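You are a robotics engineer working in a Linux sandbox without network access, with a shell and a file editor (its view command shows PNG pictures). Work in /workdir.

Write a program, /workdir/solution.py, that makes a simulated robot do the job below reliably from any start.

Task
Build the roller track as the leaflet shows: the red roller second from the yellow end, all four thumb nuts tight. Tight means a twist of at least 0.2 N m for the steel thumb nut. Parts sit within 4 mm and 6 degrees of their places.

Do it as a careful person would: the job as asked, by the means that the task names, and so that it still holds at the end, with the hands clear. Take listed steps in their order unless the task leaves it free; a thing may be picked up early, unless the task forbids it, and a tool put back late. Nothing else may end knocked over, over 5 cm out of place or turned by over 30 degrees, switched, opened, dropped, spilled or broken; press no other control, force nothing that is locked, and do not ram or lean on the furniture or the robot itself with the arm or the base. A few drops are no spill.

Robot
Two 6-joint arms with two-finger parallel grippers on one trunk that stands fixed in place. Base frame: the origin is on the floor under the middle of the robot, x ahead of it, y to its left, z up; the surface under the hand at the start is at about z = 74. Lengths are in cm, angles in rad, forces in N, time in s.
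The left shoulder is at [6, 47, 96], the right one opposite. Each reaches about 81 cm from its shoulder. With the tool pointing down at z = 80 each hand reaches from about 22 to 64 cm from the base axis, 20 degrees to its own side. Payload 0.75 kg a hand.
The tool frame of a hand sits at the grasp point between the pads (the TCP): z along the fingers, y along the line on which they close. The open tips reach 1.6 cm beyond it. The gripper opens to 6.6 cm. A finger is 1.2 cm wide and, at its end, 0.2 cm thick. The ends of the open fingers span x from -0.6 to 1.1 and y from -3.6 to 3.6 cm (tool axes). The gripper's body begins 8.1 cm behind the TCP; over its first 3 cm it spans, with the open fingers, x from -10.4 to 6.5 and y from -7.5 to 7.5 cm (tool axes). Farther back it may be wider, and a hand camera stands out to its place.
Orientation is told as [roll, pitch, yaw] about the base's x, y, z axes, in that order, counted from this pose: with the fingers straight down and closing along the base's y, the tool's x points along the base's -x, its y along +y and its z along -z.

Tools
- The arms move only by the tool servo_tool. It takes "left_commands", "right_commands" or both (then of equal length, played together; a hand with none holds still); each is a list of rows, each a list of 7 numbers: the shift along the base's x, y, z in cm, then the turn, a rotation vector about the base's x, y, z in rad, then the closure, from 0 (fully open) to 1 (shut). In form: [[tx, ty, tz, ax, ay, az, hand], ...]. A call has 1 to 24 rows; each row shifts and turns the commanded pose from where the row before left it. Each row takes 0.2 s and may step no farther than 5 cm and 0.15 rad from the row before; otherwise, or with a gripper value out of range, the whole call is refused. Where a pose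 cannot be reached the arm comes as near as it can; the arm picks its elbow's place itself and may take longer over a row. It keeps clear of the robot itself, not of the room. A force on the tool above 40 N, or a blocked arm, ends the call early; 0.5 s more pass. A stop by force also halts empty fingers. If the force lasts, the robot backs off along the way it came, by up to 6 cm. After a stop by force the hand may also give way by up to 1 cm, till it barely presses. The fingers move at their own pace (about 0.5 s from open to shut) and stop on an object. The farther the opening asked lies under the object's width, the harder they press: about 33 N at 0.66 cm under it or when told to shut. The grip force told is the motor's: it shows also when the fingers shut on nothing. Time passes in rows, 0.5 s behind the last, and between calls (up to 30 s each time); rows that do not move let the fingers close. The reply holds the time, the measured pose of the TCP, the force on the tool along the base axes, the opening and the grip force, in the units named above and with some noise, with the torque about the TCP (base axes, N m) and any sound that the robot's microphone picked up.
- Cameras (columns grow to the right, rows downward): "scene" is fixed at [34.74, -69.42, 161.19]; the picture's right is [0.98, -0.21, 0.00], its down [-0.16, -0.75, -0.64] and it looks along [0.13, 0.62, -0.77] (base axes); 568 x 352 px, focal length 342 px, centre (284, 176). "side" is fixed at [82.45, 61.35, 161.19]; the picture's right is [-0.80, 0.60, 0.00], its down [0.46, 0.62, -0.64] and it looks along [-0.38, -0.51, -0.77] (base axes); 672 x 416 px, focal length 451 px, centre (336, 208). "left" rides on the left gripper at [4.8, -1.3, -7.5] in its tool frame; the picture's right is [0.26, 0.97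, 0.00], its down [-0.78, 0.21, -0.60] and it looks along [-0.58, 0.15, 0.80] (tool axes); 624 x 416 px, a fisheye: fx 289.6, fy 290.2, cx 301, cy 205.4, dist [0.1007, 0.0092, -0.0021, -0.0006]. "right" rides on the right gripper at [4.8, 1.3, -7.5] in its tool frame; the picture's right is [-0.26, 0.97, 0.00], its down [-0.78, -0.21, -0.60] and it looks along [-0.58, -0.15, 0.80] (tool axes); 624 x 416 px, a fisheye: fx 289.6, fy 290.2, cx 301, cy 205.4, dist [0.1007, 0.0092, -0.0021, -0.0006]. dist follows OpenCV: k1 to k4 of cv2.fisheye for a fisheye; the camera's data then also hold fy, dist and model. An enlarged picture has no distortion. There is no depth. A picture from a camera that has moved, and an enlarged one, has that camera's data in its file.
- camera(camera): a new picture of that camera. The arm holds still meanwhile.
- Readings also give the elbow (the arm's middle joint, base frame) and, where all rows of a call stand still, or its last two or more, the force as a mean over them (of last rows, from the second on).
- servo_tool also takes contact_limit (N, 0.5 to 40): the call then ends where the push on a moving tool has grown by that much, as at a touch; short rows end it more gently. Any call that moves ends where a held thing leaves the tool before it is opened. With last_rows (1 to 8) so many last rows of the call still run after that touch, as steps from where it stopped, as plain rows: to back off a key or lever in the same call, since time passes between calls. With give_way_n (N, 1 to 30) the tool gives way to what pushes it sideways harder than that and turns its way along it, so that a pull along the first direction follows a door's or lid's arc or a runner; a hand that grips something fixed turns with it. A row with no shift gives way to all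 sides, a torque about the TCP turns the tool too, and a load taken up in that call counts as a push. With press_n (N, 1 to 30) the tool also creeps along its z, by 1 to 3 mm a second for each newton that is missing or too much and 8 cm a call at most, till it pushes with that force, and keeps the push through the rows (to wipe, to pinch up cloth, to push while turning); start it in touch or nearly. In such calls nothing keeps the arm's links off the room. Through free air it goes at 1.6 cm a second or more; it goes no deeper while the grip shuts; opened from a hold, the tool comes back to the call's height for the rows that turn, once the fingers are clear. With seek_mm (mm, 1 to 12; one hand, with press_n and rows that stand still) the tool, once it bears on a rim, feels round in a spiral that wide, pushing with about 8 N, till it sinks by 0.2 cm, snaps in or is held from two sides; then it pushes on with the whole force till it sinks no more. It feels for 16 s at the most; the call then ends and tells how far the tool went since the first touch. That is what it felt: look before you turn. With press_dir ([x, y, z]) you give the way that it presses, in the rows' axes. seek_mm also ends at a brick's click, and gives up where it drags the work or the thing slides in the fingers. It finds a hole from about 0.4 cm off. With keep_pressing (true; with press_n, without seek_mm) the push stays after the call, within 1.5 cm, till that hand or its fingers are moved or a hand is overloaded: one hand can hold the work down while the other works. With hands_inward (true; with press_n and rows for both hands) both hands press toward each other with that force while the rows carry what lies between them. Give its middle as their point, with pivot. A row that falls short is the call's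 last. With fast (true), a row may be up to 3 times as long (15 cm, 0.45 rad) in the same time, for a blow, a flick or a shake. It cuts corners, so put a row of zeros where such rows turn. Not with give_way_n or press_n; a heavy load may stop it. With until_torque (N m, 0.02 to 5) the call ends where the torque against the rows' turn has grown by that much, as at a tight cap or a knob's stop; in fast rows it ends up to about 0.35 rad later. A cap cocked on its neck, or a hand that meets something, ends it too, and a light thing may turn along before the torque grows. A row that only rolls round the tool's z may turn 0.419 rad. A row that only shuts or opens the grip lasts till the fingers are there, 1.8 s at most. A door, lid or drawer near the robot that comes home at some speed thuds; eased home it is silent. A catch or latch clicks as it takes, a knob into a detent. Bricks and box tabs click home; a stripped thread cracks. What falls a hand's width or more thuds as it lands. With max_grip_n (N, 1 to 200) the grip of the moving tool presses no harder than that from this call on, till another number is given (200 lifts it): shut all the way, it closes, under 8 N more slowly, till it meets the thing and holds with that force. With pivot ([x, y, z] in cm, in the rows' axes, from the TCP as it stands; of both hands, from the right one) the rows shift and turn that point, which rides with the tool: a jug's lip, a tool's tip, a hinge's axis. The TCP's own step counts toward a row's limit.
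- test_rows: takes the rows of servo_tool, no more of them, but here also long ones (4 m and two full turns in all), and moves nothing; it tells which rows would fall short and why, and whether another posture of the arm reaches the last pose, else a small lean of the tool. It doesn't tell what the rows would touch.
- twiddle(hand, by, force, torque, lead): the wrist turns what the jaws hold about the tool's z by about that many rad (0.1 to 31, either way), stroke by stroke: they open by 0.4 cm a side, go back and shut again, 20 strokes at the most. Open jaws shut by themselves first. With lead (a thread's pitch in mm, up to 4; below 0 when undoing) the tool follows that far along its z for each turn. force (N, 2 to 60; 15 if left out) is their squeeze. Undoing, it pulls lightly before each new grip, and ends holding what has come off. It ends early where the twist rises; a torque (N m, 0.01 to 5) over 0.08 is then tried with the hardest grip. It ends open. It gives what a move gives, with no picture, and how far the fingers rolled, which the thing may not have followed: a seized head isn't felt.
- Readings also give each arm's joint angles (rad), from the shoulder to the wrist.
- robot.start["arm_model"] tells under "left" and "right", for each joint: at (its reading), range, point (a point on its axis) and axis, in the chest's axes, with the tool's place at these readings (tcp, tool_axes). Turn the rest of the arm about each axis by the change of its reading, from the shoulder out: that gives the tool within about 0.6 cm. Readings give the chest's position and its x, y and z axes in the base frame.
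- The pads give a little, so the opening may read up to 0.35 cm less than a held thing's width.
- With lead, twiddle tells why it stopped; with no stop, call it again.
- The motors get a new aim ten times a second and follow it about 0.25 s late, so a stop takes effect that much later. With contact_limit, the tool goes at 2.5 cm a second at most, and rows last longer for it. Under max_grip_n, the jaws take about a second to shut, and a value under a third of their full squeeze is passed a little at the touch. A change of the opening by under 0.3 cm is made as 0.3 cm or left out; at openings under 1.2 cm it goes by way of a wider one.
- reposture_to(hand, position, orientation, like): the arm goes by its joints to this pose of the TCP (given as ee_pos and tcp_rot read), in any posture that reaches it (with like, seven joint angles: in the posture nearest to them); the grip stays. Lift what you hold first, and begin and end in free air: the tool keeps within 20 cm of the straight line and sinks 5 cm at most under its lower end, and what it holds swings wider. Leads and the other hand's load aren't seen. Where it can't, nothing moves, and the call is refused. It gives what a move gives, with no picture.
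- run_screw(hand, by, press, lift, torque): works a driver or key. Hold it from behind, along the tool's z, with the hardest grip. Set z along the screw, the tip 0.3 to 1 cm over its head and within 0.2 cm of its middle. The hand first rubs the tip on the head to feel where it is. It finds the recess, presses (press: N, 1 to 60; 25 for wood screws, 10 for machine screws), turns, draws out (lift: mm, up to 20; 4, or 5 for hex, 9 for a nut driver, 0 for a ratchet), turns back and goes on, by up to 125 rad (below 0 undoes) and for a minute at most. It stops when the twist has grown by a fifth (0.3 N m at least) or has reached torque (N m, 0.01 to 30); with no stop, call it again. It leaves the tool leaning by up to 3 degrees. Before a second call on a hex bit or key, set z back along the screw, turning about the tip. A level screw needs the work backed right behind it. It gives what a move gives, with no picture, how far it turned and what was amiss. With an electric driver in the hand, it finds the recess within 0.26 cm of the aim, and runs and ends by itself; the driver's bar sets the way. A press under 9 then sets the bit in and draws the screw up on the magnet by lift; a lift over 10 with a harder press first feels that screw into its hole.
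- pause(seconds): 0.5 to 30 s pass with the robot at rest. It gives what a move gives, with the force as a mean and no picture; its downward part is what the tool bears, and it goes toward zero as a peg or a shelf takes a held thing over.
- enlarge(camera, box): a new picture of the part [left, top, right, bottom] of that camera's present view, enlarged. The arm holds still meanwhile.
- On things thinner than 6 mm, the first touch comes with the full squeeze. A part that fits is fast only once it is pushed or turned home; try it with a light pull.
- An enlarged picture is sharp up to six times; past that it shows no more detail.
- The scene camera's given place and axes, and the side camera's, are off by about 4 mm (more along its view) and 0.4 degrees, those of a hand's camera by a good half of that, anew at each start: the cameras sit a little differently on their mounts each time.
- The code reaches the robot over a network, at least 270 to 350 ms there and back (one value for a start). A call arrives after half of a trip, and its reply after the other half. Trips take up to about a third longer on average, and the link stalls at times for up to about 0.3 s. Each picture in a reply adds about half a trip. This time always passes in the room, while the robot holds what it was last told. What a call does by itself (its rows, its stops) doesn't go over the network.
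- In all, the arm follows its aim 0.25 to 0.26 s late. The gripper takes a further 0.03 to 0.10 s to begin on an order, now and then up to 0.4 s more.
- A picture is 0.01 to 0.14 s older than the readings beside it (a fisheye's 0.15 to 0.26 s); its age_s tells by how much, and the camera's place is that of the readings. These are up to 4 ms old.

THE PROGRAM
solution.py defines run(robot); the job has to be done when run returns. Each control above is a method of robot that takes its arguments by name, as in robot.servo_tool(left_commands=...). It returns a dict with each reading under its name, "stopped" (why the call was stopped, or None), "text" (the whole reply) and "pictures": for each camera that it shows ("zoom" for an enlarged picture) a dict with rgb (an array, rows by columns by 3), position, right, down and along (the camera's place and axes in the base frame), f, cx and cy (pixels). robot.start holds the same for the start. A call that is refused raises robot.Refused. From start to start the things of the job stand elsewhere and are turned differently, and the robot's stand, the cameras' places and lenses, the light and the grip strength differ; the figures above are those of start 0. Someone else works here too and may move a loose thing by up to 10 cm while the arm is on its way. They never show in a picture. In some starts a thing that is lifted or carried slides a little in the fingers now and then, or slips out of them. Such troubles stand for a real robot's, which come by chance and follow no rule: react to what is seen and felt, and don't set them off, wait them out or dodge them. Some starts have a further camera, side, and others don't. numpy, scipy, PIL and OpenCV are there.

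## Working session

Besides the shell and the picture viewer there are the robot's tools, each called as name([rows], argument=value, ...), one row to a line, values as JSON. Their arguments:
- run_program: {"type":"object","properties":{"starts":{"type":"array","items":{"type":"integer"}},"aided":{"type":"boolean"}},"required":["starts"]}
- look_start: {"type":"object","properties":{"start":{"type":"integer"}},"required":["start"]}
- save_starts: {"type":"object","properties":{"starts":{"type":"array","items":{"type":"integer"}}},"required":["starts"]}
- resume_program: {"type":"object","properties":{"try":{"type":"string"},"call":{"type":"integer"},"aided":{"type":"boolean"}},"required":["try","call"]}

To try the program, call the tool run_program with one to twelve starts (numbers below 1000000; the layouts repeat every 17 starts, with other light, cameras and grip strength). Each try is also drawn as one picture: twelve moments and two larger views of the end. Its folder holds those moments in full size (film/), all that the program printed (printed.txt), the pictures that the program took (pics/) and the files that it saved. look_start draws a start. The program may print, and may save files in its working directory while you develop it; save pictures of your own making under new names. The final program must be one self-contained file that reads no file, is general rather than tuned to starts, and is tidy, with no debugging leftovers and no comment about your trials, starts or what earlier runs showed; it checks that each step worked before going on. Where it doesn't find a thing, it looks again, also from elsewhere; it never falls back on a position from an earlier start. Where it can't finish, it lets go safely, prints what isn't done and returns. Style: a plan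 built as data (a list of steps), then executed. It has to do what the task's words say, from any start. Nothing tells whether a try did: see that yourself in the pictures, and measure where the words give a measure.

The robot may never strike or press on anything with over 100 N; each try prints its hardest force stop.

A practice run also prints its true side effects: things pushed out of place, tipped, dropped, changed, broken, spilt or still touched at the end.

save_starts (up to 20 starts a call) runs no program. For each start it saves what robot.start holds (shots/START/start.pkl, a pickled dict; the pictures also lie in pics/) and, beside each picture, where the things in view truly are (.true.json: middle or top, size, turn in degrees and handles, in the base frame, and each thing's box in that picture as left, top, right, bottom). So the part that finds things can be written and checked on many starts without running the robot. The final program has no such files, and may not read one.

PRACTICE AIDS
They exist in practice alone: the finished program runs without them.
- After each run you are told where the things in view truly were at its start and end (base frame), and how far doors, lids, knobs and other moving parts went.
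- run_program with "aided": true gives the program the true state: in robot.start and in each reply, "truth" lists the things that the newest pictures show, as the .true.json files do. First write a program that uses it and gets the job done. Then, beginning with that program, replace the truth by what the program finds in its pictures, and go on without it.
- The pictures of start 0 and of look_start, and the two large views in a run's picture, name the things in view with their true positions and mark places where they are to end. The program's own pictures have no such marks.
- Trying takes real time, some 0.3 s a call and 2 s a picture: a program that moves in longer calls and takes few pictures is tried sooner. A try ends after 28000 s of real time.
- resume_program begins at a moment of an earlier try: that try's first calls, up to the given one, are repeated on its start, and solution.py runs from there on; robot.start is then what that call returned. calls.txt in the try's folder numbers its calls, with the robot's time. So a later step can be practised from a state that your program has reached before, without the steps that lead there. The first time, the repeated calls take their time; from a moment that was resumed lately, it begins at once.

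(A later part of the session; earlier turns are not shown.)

```bash
cd /workdir/dev; ls; wc -l src/*; cat mk.sh; cat x0.py; cat t6.py
```

```text
an1.py
ba0.py
ba1.py
ba2.py
base.py
e1.py
e2.py
e3.py
e4.py
e5.py
fin.py
fing.py
fing2.py
fk.py
geo.py
k0.py
k1.py
ld.py
m.py
mk.sh
mont.py
n1.py
n2.py
n3.py
n4.py
n5.py
n6.py
o1.py
o2.py
o3.py
o4.py
o5.py
o6.py
o7.py
o8.py
o9.py
old
p.py
q1.py
q2.py
q3.py
q4.py
q5.py
src
sv.py
t1.py
t2.py
t20.py
t21.py
t22.py
t23.py
t24.py
t25.py
t26.py
t27.py
t28.py
t29.py
t3.py
t30.py
t31.py
t32.py
t4.py
t5.py
t6.py
v.py
x0.py
x1.py
x2.py
x3.py
x4.py
x5.py
xa.py
y1.py
y2.py
y3.py
y4.py
y5.py
y6.py
y7.py
   106 src/a_head.py
   279 src/b_shapes.py
   181 src/c_vision.py
   316 src/d_arm.py
   339 src/e_bench.py
   149 src/e_overview.py
   351 src/f_watch.py
   385 src/g_hands.py
    67 src/h_plan.py
  2173 total
#!/bin/bash
# mk.sh [state.pkl] [test.py]
cd /workdir/dev; cat src/*.py x0.py $2 > ../solution.py
if [ -n "$1" ]; then python - $1 >> ../solution.py <<'P'
import sys,base64
print("def BLOB():\n    import base64\n    return base64.b64decode(%r)"%base64.b64encode(open(sys.argv[1],'rb').read()).decode())
P
fi
python -c "import ast;ast.parse(open('../solution.py').read())"


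import pickle, time, os, json, traceback
np.set_printoptions(precision=1,suppress=True,linewidth=200)
STATE={}
def report(*a):
    with open('report.txt','a') as f: print('%4d %6.1f'%(STATE.get('calls',0),STATE['rig'].reply['time_s']) if 'rig' in STATE else '',*a,file=f)
    if a[0]=='STEP' and 'builder' in STATE and 'calls' in STATE: save_state(STATE['builder'],a[1])
_call=Rig.call
def call2(self,tool,**k):
    STATE['rig']=self
    r=_call(self,tool,**k); self.last=r; STATE['calls']=STATE.get('calls',0)+1
    extra=[l for l in r['text'].split('\n') if l and not l.startswith(('left_','right_','chest','time','stops so far','left joints allow','right joints allow'))]
    if extra and tool not in('camera','enlarge'): report('NOTE',' | '.join(extra))
    return r
Rig.call=call2
_look=Arm.look
def flush():
    if 'pic' in STATE:
        p,meta=STATE.pop('pic'); meta['fits']=[(Outline(p,s,T,o).pixels.astype(np.float32),T) for s,T,o in p.fits]
        with open('looks.pkl','ab') as f: pickle.dump(meta,f)
def look2(self):
    flush(); p=_look(self); c=self.rig.calibration; shot=dict(self.rig.last['pictures'][self.hand]); b=STATE.get('builder')
    shot['rgb']=cv2.imencode('.png',shot['rgb'])[1]
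    STATE['pic']=p,dict(call=STATE['calls'],hand=self.hand,shot=shot,joints=p.joints,camera=c.camera(self.hand,p.joints),mount=c.mount(self.hand),opening=self.opening,truth=self.rig.last.get('truth'),frame=c.frame(),cal=(c.state.copy(),c.covariance.copy()),parts=[(q.kind.name,b.bench.place_of(q),q.held,q.mounted) for q in b.bench.parts] if b else [])
    return p
Arm.look=look2
def save_state(b,tag):
    S=dict(cal=b.calibration.__dict__,calibrated=b.calibrated,arms={h:(a.lead,a.closure,a.command) for h,a in b.rig.arms.items()},bench={k:v for k,v in b.bench.__dict__.items() if k not in('parts','calibration')},parts=[{**p.__dict__,'kind':p.kind.name,'holder':p.holder and p.holder.hand} for p in b.bench.parts],unsure=b.unsure and b.bench.parts.index(b.unsure),doubts=b.doubts,calls=STATE['calls'],reply={k:v for k,v in b.rig.reply.items() if k!='pictures'},tag=tag)
    import zlib
    open(f'state_{STATE["calls"]:04d}.pkl','wb').write(zlib.compress(pickle.dumps(S)))
def load_state(robot,blob):
    import zlib
    S=pickle.loads(zlib.decompress(blob)); b=Builder.__new__(Builder); c=Calibration.__new__(Calibration); c.__dict__=S['cal']
    b.calibration=c; b.calibrated=S['calibrated']; b.rig=Rig.__new__(Rig); b.rig.robot=robot; b.rig.reply=S['reply']; b.rig.calibration=c; b.rig.arms={h:Arm(b.rig,h) for h in HANDS}
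    for h,a in b.rig.arms.items(): a.lead,a.closure,a.command=S['arms'][h]
    b.bench=Bench(c); b.bench.__dict__.update(S['bench'])
    for p,q in zip(b.bench.parts,S['parts']): p.__dict__.update({**q,'kind':p.kind,'holder':b.rig.arms.get(q['holder'])})
    b.unsure=None if S.get('unsure') is None else b.bench.parts[S['unsure']]; b.doubts=S.get('doubts',[])
    STATE.update(calls=S['calls'],builder=b,rig=b.rig,tag=S['tag']); return b
_init=Builder.__init__
def init2(self,robot): _init(self,robot); STATE['builder']=self
Builder.__init__=init2
_run=run
def run(robot):
    t0=time.time()
    try:
        if 'BLOB' in globals():
            b=load_state(robot,BLOB()); plan=build_plan(b); i=[s.title for s in plan].index(STATE['tag']) if STATE['tag']!='free the hands' else None
            if 'test' in globals(): test(b)
            else:
                f=work_through(plan[i:]) if i is not None else 1
                work_through([Step("free the hands", b.free_hands)])
                if f: print(execute(plan,b))
        else: _run(robot)
    except Exception: report(traceback.format_exc()); print(traceback.format_exc()[-600:])
    flush(); print('end real %.0f cpu %.0f calls %d'%(time.time()-t0,time.process_time(),STATE.get('calls',0)))
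_roll=Arm.roll
def roll2(self,angle,step=0.4,rest=0,**stop):
    r=_roll(self,angle,step,rest,**stop); R=self.rig.reply
    with open('rolls.txt','a') as f: print(STATE['calls'],self.hand,rest,self.closure,'%.4f %.4f'%(angle,wrapped(angle+SIDE[self.hand]*self.joints[5])),R[self.hand+'_ft_torque'][2],self.opening,R[self.hand+'_gripper_force'],int(bool(r)),file=f)
    return r
Arm.roll=roll2
def run(robot):
    b=Builder(robot); b.survey(); DATA=[]
    def truth(p):
        T=[t for t in b.rig.last['truth'] if t['name']=={'thumb nut':'steel thumb nut','rail':'guide rail'}.get(p.kind.name,p.kind.name)]
        t=min(T,key=lambda t:np.linalg.norm(np.array(t['centre'])-p.placed[:3,3])); report('TRUTH',t['centre'],t['yaw'],t['tilt'],'believed',p.placed[:3,3]); return t
    def turn(p,yaw,angle,to):
        k=p.kind; orig=k.tipped
        k.tipped=lambda x,y,w,a: orig(x,y,w,to if a!=angle else a)
        saved=angle; hold=b.bench.turning_hold(p,yaw,angle if angle else 1e-9) if angle else None
        if not angle:
            k.tipped=lambda x,y,w,a: orig(x,y,w,to if a==0 else 0)
            hold=b.bench.turning_hold(p,yaw,1e-9)
        del k.tipped
        b.turn_over(p,hold); return hold.hand
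    def view(p,hand,label):
        c0=STATE['calls']; P=b.look_round(hand,p.placed[:3,3]); t=truth(p); pl=p.placed.copy()
        try: r=b.judge(p,P)
        except Trouble as e: r=None; report('TROUBLE',e)
        report('LABEL',label,r); DATA.append(dict(kind=p.kind.name,label=label,calls=(c0,STATE['calls']),truth=t,placed=pl)); pickle.dump(DATA,open('data.pkl','wb'))
        return r,t
    def settle_as(p,angle):
        k=p.kind; ax=p.placed[:3,:3]@np.array(k.tip_axis); yaw=np.arctan2(ax[1],ax[0])-(np.pi/2 if k is NUT else 0); return yaw
    try:
        nuts=sorted(b.bench.loose(NUT),key=lambda p:np.linalg.norm(p.placed[:2,3]-(42,-35)))
        for p,seq in ((nuts[0],(np.pi/2,np.pi-.15)),(nuts[1],(0.9,))):
            yaw,angle=heading(p.placed),0; view(p,'right',0); p.placed=NUT.tipped(*p.placed[:2,3],yaw,0)
            for to in seq:
                h=turn(p,yaw,angle,to); yaw=settle_as(p,to); r,t=view(p,h,to); angle=min(NUT.tip_angles,key=lambda a:abs(a-to)); p.placed=NUT.tipped(*p.placed[:2,3],yaw,angle)
            b.put_right(p,h); truth(p)
        for k in (ENTRY_BLOCK,RAIL):
            p=b.bench.loose(k)[-1]; yaw=heading(p.placed)
            h=turn(p,yaw,0,1.0); view(p,h,np.pi/2); b.put_right(p,h); truth(p)
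    except Exception: report(traceback.format_exc()); print(traceback.format_exc()[-500:])
    flush()
```

```bash
cd /workdir/dev; cat src/a_head* src/b_shapes*
```

```text
"""Builds the roller track of the leaflet with two soft arms.

Every part is found, gripped and set in by fitting its known shape to the pictures of the hand cameras.
The far side of the frame lies beyond the reach of an upright hand, so the rails are first laid aside,
parts are passed to the hand that needs them, and the frame is drawn to the front of the table.
Lengths are in cm, angles in rad, and a pose is a 4 x 4 matrix.
"""
import itertools
from collections import Counter
from copy import copy
from dataclasses import dataclass
from functools import partial
from typing import Callable

import cv2
import numpy as np
from scipy.spatial.transform import Rotation

cv2.setNumThreads(1)

TABLE = 74.0
HANDS = ("left", "right")
SIDE = {"left": 1.0, "right": -1.0}
OTHER = {"left": "right", "right": "left"}
FULL_OPENING = 6.6
FINGERTIP = 1.75
FINGERTIP_CORNERS = np.array([(0.9, 0, 1.75), (-0.35, 0, 1.85)])
PAD = np.array([0.2, 0, FINGERTIP - 0.5])
X, Y, Z = np.eye(3)
# The axes of a tool that points down: in the base's axes, and in those of a body that it grips.
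DOWN, ONTO = np.diag([-1.0, 1.0, -1.0]), np.diag([1.0, -1.0, -1.0])


# ---------------------------------------------------------------- poses

def rotation(vector):
    return cv2.Rodrigues(np.asarray(vector, float))[0]


def rotation_vector(matrix):
    return Rotation.from_matrix(matrix).as_rotvec()


def pose(position=(0, 0, 0), axes=None):
    result = np.eye(4)
    result[:3, 3] = position
    if axes is not None:
        result[:3, :3] = axes
    return result


def flat(x, y, yaw, z=TABLE):
    return pose((x, y, z), rotation(yaw * Z))


def heading(placed):
    return np.arctan2(placed[1, 0], placed[0, 0])


def inverse(placed):
    return pose(-placed[:3, :3].T @ placed[:3, 3], placed[:3, :3].T)


def carry(placed, points):
    return points @ placed[:3, :3].T + placed[:3, 3]


def shifted(placed, shift):
    return pose(shift) @ placed


def from_twist(twist):
    return pose(twist[:3], rotation(twist[3:]))


def to_twist(placed):
    return np.r_[placed[:3, 3], rotation_vector(placed[:3, :3])]


def wrapped(angle):
    return (angle + np.pi) % (2 * np.pi) - np.pi


def between(start, end, share):
    return start @ from_twist(share * to_twist(inverse(start) @ end))


def adjoint(placed):
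    axes, result = placed[:3, :3], np.zeros((6, 6))
    result[:3, :3] = result[3:, 3:] = axes
    result[:3, 3:] = np.cross(placed[:3, 3], axes.T).T
    return result


def spread(shifts, turns, pivot=np.eye(4)):
    """The covariance of a body's pose, in its own axes, that may shift along and turn about the pivot's axes."""
    root = adjoint(pivot) * np.r_[np.broadcast_to(shifts, 3), np.broadcast_to(turns, 3)]
    return root @ root.T


def unit(vector):
    return vector / np.maximum(np.linalg.norm(vector, axis=-1, keepdims=True), 1e-9)


def dot(first, second):
    return np.sum(first * second, axis=-1)


# ---------------------------------------------------------------- shapes

# A cue weighs the relative change of red, green and blue that tells a face from what lies beside it.
ANY = (0, 0, 0)
LIGHT = (0.33, 0.34, 0.33)
METAL = (-0.5, 0, 1.5)
YELLOW = (0.5, 0.5, -1)
BLUE = (-1, 0, 1)
RED = (1, -1, 0)
DARK = (-1, 0, 0)


class Shape:
    """Points on the edges of a body, its round rods, and boxes that hide what lies behind it."""

    def __init__(self):
        self.edges = np.zeros((0, 6, 3))
        self.holes = []
        self.rods = []
        self.boxes = []

    def add(self, points, along, face, side, cue, inner_cue):
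        """Edge points between two faces: `cue` holds where they lie on the outline, `inner_cue` elsewhere."""
        fields = [np.broadcast_to(field, points.shape) for field in (points, along, face, side, cue, inner_cue)]
        self.edges = np.concatenate([self.edges, np.stack(fields, axis=1)])

    def line(self, start, end, face, side, cue, inner_cue=None, gap=0.35):
        start, end = np.array(start, float), np.array(end, float)
        count = max(1, round(np.linalg.norm(end - start) / gap) - 1)
        points = np.linspace(start, end, count + 2)[1:-1]
        self.add(points, unit(end - start), face, side, cue, cue if inner_cue is None else inner_cue)

    def ring(self, centre, axis, radius, kind, cue, inner_cue=None, count=16):
        """A circle: the "rim" of an end face, a "hole" or a "spot" in a face, or a "band" round a rod."""
        angles = np.arange(count)[:, None] * 2 * np.pi / count
        first = np.cross(axis, X if abs(axis[0]) < 0.9 else Y)
        out = np.cos(angles) * first + np.sin(angles) * np.cross(axis, first)
        face, side = {"rim": (axis, out), "hole": (axis, axis - 0.01 * out), "spot": (axis, axis + 0.01 * out),
                      "band": (out, out + 0.01 * axis)}[kind]
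        if kind == "hole":
            self.holes += range(len(self.edges), len(self.edges) + count)
        self.add(centre + radius * out, np.cross(axis, out), face, unit(side), cue,
                 cue if inner_cue is None else inner_cue)

    def rod(self, start, end, radius, cue=ANY, gap=0.3):
        start, end = np.array(start, float), np.array(end, float)
        count = max(3, round(np.linalg.norm(end - start) / gap))
        self.rods.append((np.linspace(start, end, count), unit(end - start), radius, np.array(cue, float)))

    def top(self, low, high, cue, inner_cue=None, ends=True):
        (x0, y0), (x1, y1, z) = low[:2], high
        for y, side in ((y0, -Y), (y1, Y)):
            self.line((x0, y, z), (x1, y, z), Z, side, cue, inner_cue)
        for x, side in ((x0, -X), (x1, X)) if ends else ():
            self.line((x, y0, z), (x, y1, z), Z, side, cue, inner_cue, gap=0.25)

    def include(self, other, placed, edges=True):
        """Adds another shape that stands square to this one."""
        turn = placed[:3, :3].T
        self.boxes += [np.sort(carry(placed, np.array(box, float)), axis=0) for box in other.boxes]
        if edges:
            moved = other.edges.copy()
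            moved[:, 0] = carry(placed, moved[:, 0])
            moved[:, 1:4] = moved[:, 1:4] @ turn
            self.edges = np.concatenate([self.edges, moved])
            self.rods += [(carry(placed, points), axis @ turn, radius, cue) for points, axis, radius, cue in other.rods]
        return self

    def hides(self, points, eye):
        hidden = np.zeros(len(points), bool)
        rays = eye - points
        rays = np.where(np.abs(rays) < 1e-9, 1e-9, rays)
        for low, high in self.boxes:
            first, second = (np.add(low, 0.03) - points) / rays, (np.subtract(high, 0.03) - points) / rays
            enters, leaves = np.minimum(first, second).max(axis=1), np.maximum(first, second).min(axis=1)
            hidden |= (leaves > np.maximum(enters, 0)) & (enters < 1)
        return hidden

    def seen_from(self, eye):
        """The edge points in view, with their directions, the way off their face, and their cues."""
        points, along, face, side, cue, inner_cue = self.edges.transpose(1, 0, 2)
        sight = unit(eye - points)
        face_seen, side_seen = dot(sight, face) > 0.02, dot(sight, side) > 0.02
        blend = dot(face, side)[:, None]
        off = unit(np.where(face_seen[:, None], side - blend * face, face - blend * side))
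        cue = np.where((face_seen & side_seen)[:, None], inner_cue, cue)
        found = [np.stack([points, along, off, cue], axis=1)[face_seen | side_seen]]
        found[0] = found[0][~self.hides(found[0][:, 0], eye)]
        for middle, axis, radius, cue in self.rods:
            toward = eye - middle[0] - axis * dot(eye - middle[0], axis)
            lean = min(radius / np.linalg.norm(toward), 0.99)
            for sign in (-1, 1):
                off = lean * unit(toward) + sign * np.sqrt(1 - lean ** 2) * np.cross(axis, unit(toward))
                rows = np.stack(np.broadcast_arrays(middle + radius * off, axis, off, cue), axis=1)
                found.append(rows if radius > 1 and len(self.boxes) < 3 else rows[~self.hides(rows[:, 0], eye)])
        return np.concatenate(found).transpose(1, 0, 2)


# The frame's x runs toward its yellow end, and its z up from the table.
FRAME_LENGTH, FRAME_OUTER, FRAME_INNER, WALL_TOP = 17.0, 9.8, 7.5, 4.8
SLOTS = (12.5, 7.5, 2.5, -2.5, -7.5, -12.5)
SLOT_FLOOR, AXLE_RADIUS = 3.8, 0.35
STUD_X, STUD_Y, STUD_TOP = 10.0, 8.7, 8.1
BAR_X, BAR_TOP, PIN_Y, PIN_TOP = 15.8, 3.0, 4.0, 5.2


def stud_shape(foot):
    shape = Shape()
    shape.rod((0, 0, foot + 0.25), (0, 0, STUD_TOP - 0.15), 0.3, gap=0.15 if foot > WALL_TOP else 0.3)
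    shape.ring(STUD_TOP * Z, Z, 0.228, "spot", ANY, count=10)
    return shape


def frame_shape():
    shape = Shape()
    bounds = np.r_[-FRAME_LENGTH - 0.635, sorted(SLOTS), FRAME_LENGTH + 0.635]
    for y0, y1 in ((-FRAME_OUTER, -FRAME_INNER), (FRAME_INNER, FRAME_OUTER)):
        shape.boxes.append(((-FRAME_LENGTH, y0, 0), (FRAME_LENGTH, y1, SLOT_FLOOR)))
        for start, end in zip(bounds[:-1] + 0.635, bounds[1:] - 0.635):
            shape.top((start, y0), (end, y1, WALL_TOP), METAL)
            shape.boxes.append(((start, y0, 0), (end, y1, WALL_TOP)))
        for x in SLOTS:
            for y, side in ((y0, -Y), (y1, Y)):
                shape.line((x - 0.435, y, SLOT_FLOOR), (x + 0.435, y, SLOT_FLOOR), Z, side, METAL, gap=0.25)
        for x in (-STUD_X, STUD_X):
            shape.include(stud_shape(WALL_TOP), pose((x, np.sign(y0) * STUD_Y, 0)))
    for x, cue, inner_cue in ((BAR_X, YELLOW, LIGHT), (-BAR_X, DARK, ANY)):
        shape.boxes.append(((x - 1.2, -FRAME_INNER, 0), (x + 1.2, FRAME_INNER, BAR_TOP)))
        for side in (-X, X):
            middle = np.array([x, 0, BAR_TOP]) + 1.19 * side
            shape.line(middle - FRAME_INNER * Y, middle + FRAME_INNER * Y, Z, side, cue, inner_cue)
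        for y in (-PIN_Y, PIN_Y):
            shape.rod((x, y, BAR_TOP + 0.5), (x, y, PIN_TOP - 0.2), 0.4, METAL)
            shape.ring(np.array([x, y, PIN_TOP]), Z, 0.25, "spot", LIGHT, count=10)
    return shape


def bar_shape(size, hole_x, hole_radius, cue):
    """A bar along x with two upright holes."""
    shape = Shape()
    x, y, z = np.divide(size, 2)
    shape.boxes.append(((-x, -y, -z), (x, y, z)))
    shape.top((-x, -y), (x, y, z), cue, ANY if cue == DARK else LIGHT)
    for sign in (-1, 1):
        shape.ring(np.array([sign * hole_x, 0, z]), Z, hole_radius, "hole", LIGHT)
        shape.line((-x, sign * y, -z), (x, sign * y, -z), sign * Y, -Z, cue, gap=0.9)
        shape.line((sign * x, -y, -z), (sign * x, y, -z), sign * X, -Z, cue, gap=0.6)
        for other in (-1, 1):
            shape.line((sign * x, other * y, -z), (sign * x, other * y, z), sign * X, other * Y, cue, ANY, gap=0.5)
    return shape


def roller_shape(cue):
    """A roller along x."""
    shape = Shape()
    shape.rod(-6.4 * X, 6.4 * X, 1.5, cue)
    shape.boxes += [((-7.1, -1.37, -0.6), (7.1, 1.37, 0.6)), ((-7.1, -1.05, -1.05), (7.1, 1.05, 1.05))]
    for side in (-X, X):
        shape.ring(6.6 * side, side, 1.5, "band", LIGHT if cue == ANY else RED, count=40)
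        shape.rod(7.4 * side, 8.25 * side, AXLE_RADIUS, gap=0.2)
    return shape


def nut_face():
    shape = Shape()
    shape.ring(0.71 * Z, Z, 1.17, "rim", ANY, count=56)
    shape.ring(0.71 * Z, Z, 0.3, "hole", LIGHT, count=24)
    return shape


def nut_shape():
    """A knurled disc on a collar."""
    shape = nut_face()
    shape.rod(-0.1 * Z, 0.55 * Z, 1.19)
    shape.ring(-0.21 * Z, -Z, 1.17, "rim", ANY, count=24)
    shape.ring(-0.71 * Z, -Z, 0.78, "rim", ANY, count=32)
    shape.ring(-0.71 * Z, -Z, 0.35, "hole", LIGHT, count=24)
    for angle in np.radians((22, 45, 68)):
        x, y = np.cos(angle), np.sin(angle)
        shape.boxes += [((-radius * x, -radius * y, low), (radius * x, radius * y, high))
                        for radius, low, high in ((1.17, -0.21, 0.71), (0.78, -0.71, 0))]
    return shape


# Ways to lie on the table, as rotation vectors.
UPRIGHT, ON_SIDE, ON_END, FLIPPED = (0, 0, 0), (np.pi / 2, 0, 0), (0, -np.pi / 2, 0), (0, np.pi, 0)


@dataclass(eq=False)
class Kind:
    """A sort of part. Its origin is in its middle, and the fingers close along its y."""
    name: str
    size: tuple
    shape: Shape
    colour: str
    offset: float       # how far off its middle it is gripped, so that the camera sees an end or a hole
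    tips: float         # how high above its middle the fingertips end
    gripped: float      # what the opening reads while it is held
    entry: float        # how far it sinks after it first meets the frame
    span: float         # how far off its middle it meets the frame
    righting: dict      # the ways it can lie tipped, each with the way to lay it down so that it gets nearer to upright
    round_about: int = None

    def hull(self):
        """Points on the part's surface that are the first to touch something."""
        if self.round_about == 2:
            return np.array([(radius * np.cos(angle), radius * np.sin(angle), z) for angle in np.arange(8) * np.pi / 4
                             for radius, z in ((1.22, 0.71), (1.22, -0.21), (0.8, -0.71))])
        corners = itertools.product(np.linspace(-0.5, 0.5, int(self.size[0])), (-0.5, 0.5), (-0.5, 0.5))
        return np.array(list(corners)) * self.size

    def tipped(self, x, y, yaw, lie):
        """The part's pose when it touches the table in this way."""
        axes = rotation(yaw * Z) @ rotation(lie)
        return pose((x, y, TABLE - np.min(self.hull() @ axes[2])), axes)

    def grip(self, tilt, offset):
        """The tool's pose in the part's axes."""
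        tool = pose(axes=rotation(tilt * Y) @ ONTO)
        lowest = carry(tool, FINGERTIP_CORNERS)[:, 2].min()
        return shifted(tool, (offset - carry(tool, PAD)[0], 0, self.tips - lowest))

    def tipped_grips(self, lie):
        """The tool's poses, in the part's axes, that grip it while it lies tipped, each with its lean."""
        placed, grips, upended = self.tipped(0, 0, 0, lie), [], ON_END in (lie, self.righting.get(lie))
        tilts = (-0.8, -0.65, -0.5, 0.5, 0.65, 0.8) if self is NUT or upended else [0]
        for spin, tilt in itertools.product((0, np.pi), tilts):
            tool = flat(0, 0, spin, placed[2, 3]) @ self.grip(tilt, self.offset)
            tool = shifted(tool, 0.25 * (self is NUT) * placed[:3, 2] + upended * (3.5 * placed[:3, 0] - Z))
            tool = shifted(tool, max(0, TABLE + 0.25 - carry(tool, FINGERTIP_CORNERS)[:, 2].min()) * Z)
            grips.append((inverse(placed) @ tool, abs(tilt)))
        return grips

    def spins(self):
        """The turns that leave the part as it is, each with the lean that it gives the hand."""
        if self.round_about == 2:
            return [(pose(axes=rotation(yaw * Z)), 0.0) for yaw in np.arange(12) * np.pi / 6]
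        rolls = np.linspace(-0.36, 0.36, 9) if self.round_about == 0 else [0.0]
        return [(pose(axes=rotation(yaw * Z) @ rotation(roll * X)), abs(roll)) for yaw in (0, np.pi) for roll in rolls]

    def upright(self, placed):
        """The same place, told with the part's z as near to up as its roundness allows."""
        if self.round_about != 0:
            return placed
        across = unit(np.cross(Z, placed[:3, 0]))
        return pose(placed[:3, 3], np.stack([placed[:3, 0], across, np.cross(placed[:3, 0], across)], axis=1))


def bar_kind(name, size, hole_x, hole_radius, cue, colour, offset, bite, entry):
    shape = bar_shape(size, hole_x, hole_radius, cue)
    righting = {ON_SIDE: (0.57, 0, 0)} if size[2] < 3 else {ON_SIDE: ON_END, ON_END: UPRIGHT}
    return Kind(name, size, shape, colour, offset, size[2] / 2 - bite, 2.13, entry, hole_x, righting)


def roller_kind(name, cue, colour):
    shape = roller_shape(cue)
    return Kind(name, (16.8, 3, 3), shape, colour, 3.0, -0.6, 2.87, 1.0, 8.0, {}, round_about=0)


RAIL = bar_kind("rail", (34, 2.2, 2.2), STUD_X, 0.36, BLUE, "blue", 6.2, 1.5, STUD_TOP - WALL_TOP)
END_STOP = bar_kind("end stop", (12, 2.2, 4.6), PIN_Y, 0.45, YELLOW, "yellow", 0.4, 2.1, PIN_TOP - BAR_TOP)
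ENTRY_BLOCK = bar_kind("entry block", (12, 2.2, 2.6), PIN_Y, 0.46, DARK, "dark", 0.4, 1.3, PIN_TOP - BAR_TOP)
RED_ROLLER = roller_kind("red roller", RED, "red")
PLAIN_ROLLER = roller_kind("plain roller", ANY, "light")
NUT = Kind("thumb nut", (2.4, 2.4, 1.42), nut_shape(), "grey", 0.0, -0.5, 2.36, 0.6, 0.0,
           {(0, 0.87, 0): UPRIGHT, (0, np.pi / 2, 0): (0, 0.22, 0), FLIPPED: (0, 1.79, 0)}, round_about=2)

# The leaflet: each sort of part with its seats in the frame's axes, in the order of the steps.
AXLE_HEIGHT, RAIL_TOP, THREAD = SLOT_FLOOR + AXLE_RADIUS, WALL_TOP + 2.2, 0.6
LEAFLET = {
    RED_ROLLER: [flat(SLOTS[1], 0, np.pi / 2, AXLE_HEIGHT)],
    PLAIN_ROLLER: [flat(x, 0, np.pi / 2, AXLE_HEIGHT) for x in SLOTS if x != SLOTS[1]],
    END_STOP: [flat(BAR_X, 0, np.pi / 2, BAR_TOP + 2.3)],
    ENTRY_BLOCK: [flat(-BAR_X, 0, np.pi / 2, BAR_TOP + 1.3)],
    RAIL: [flat(0, y, 0, WALL_TOP + 1.1) for y in (-STUD_Y, STUD_Y)],
    NUT: [flat(x, y, 0, RAIL_TOP + 0.71) for x in (-STUD_X, STUD_X) for y in (-STUD_Y, STUD_Y)],
}
```

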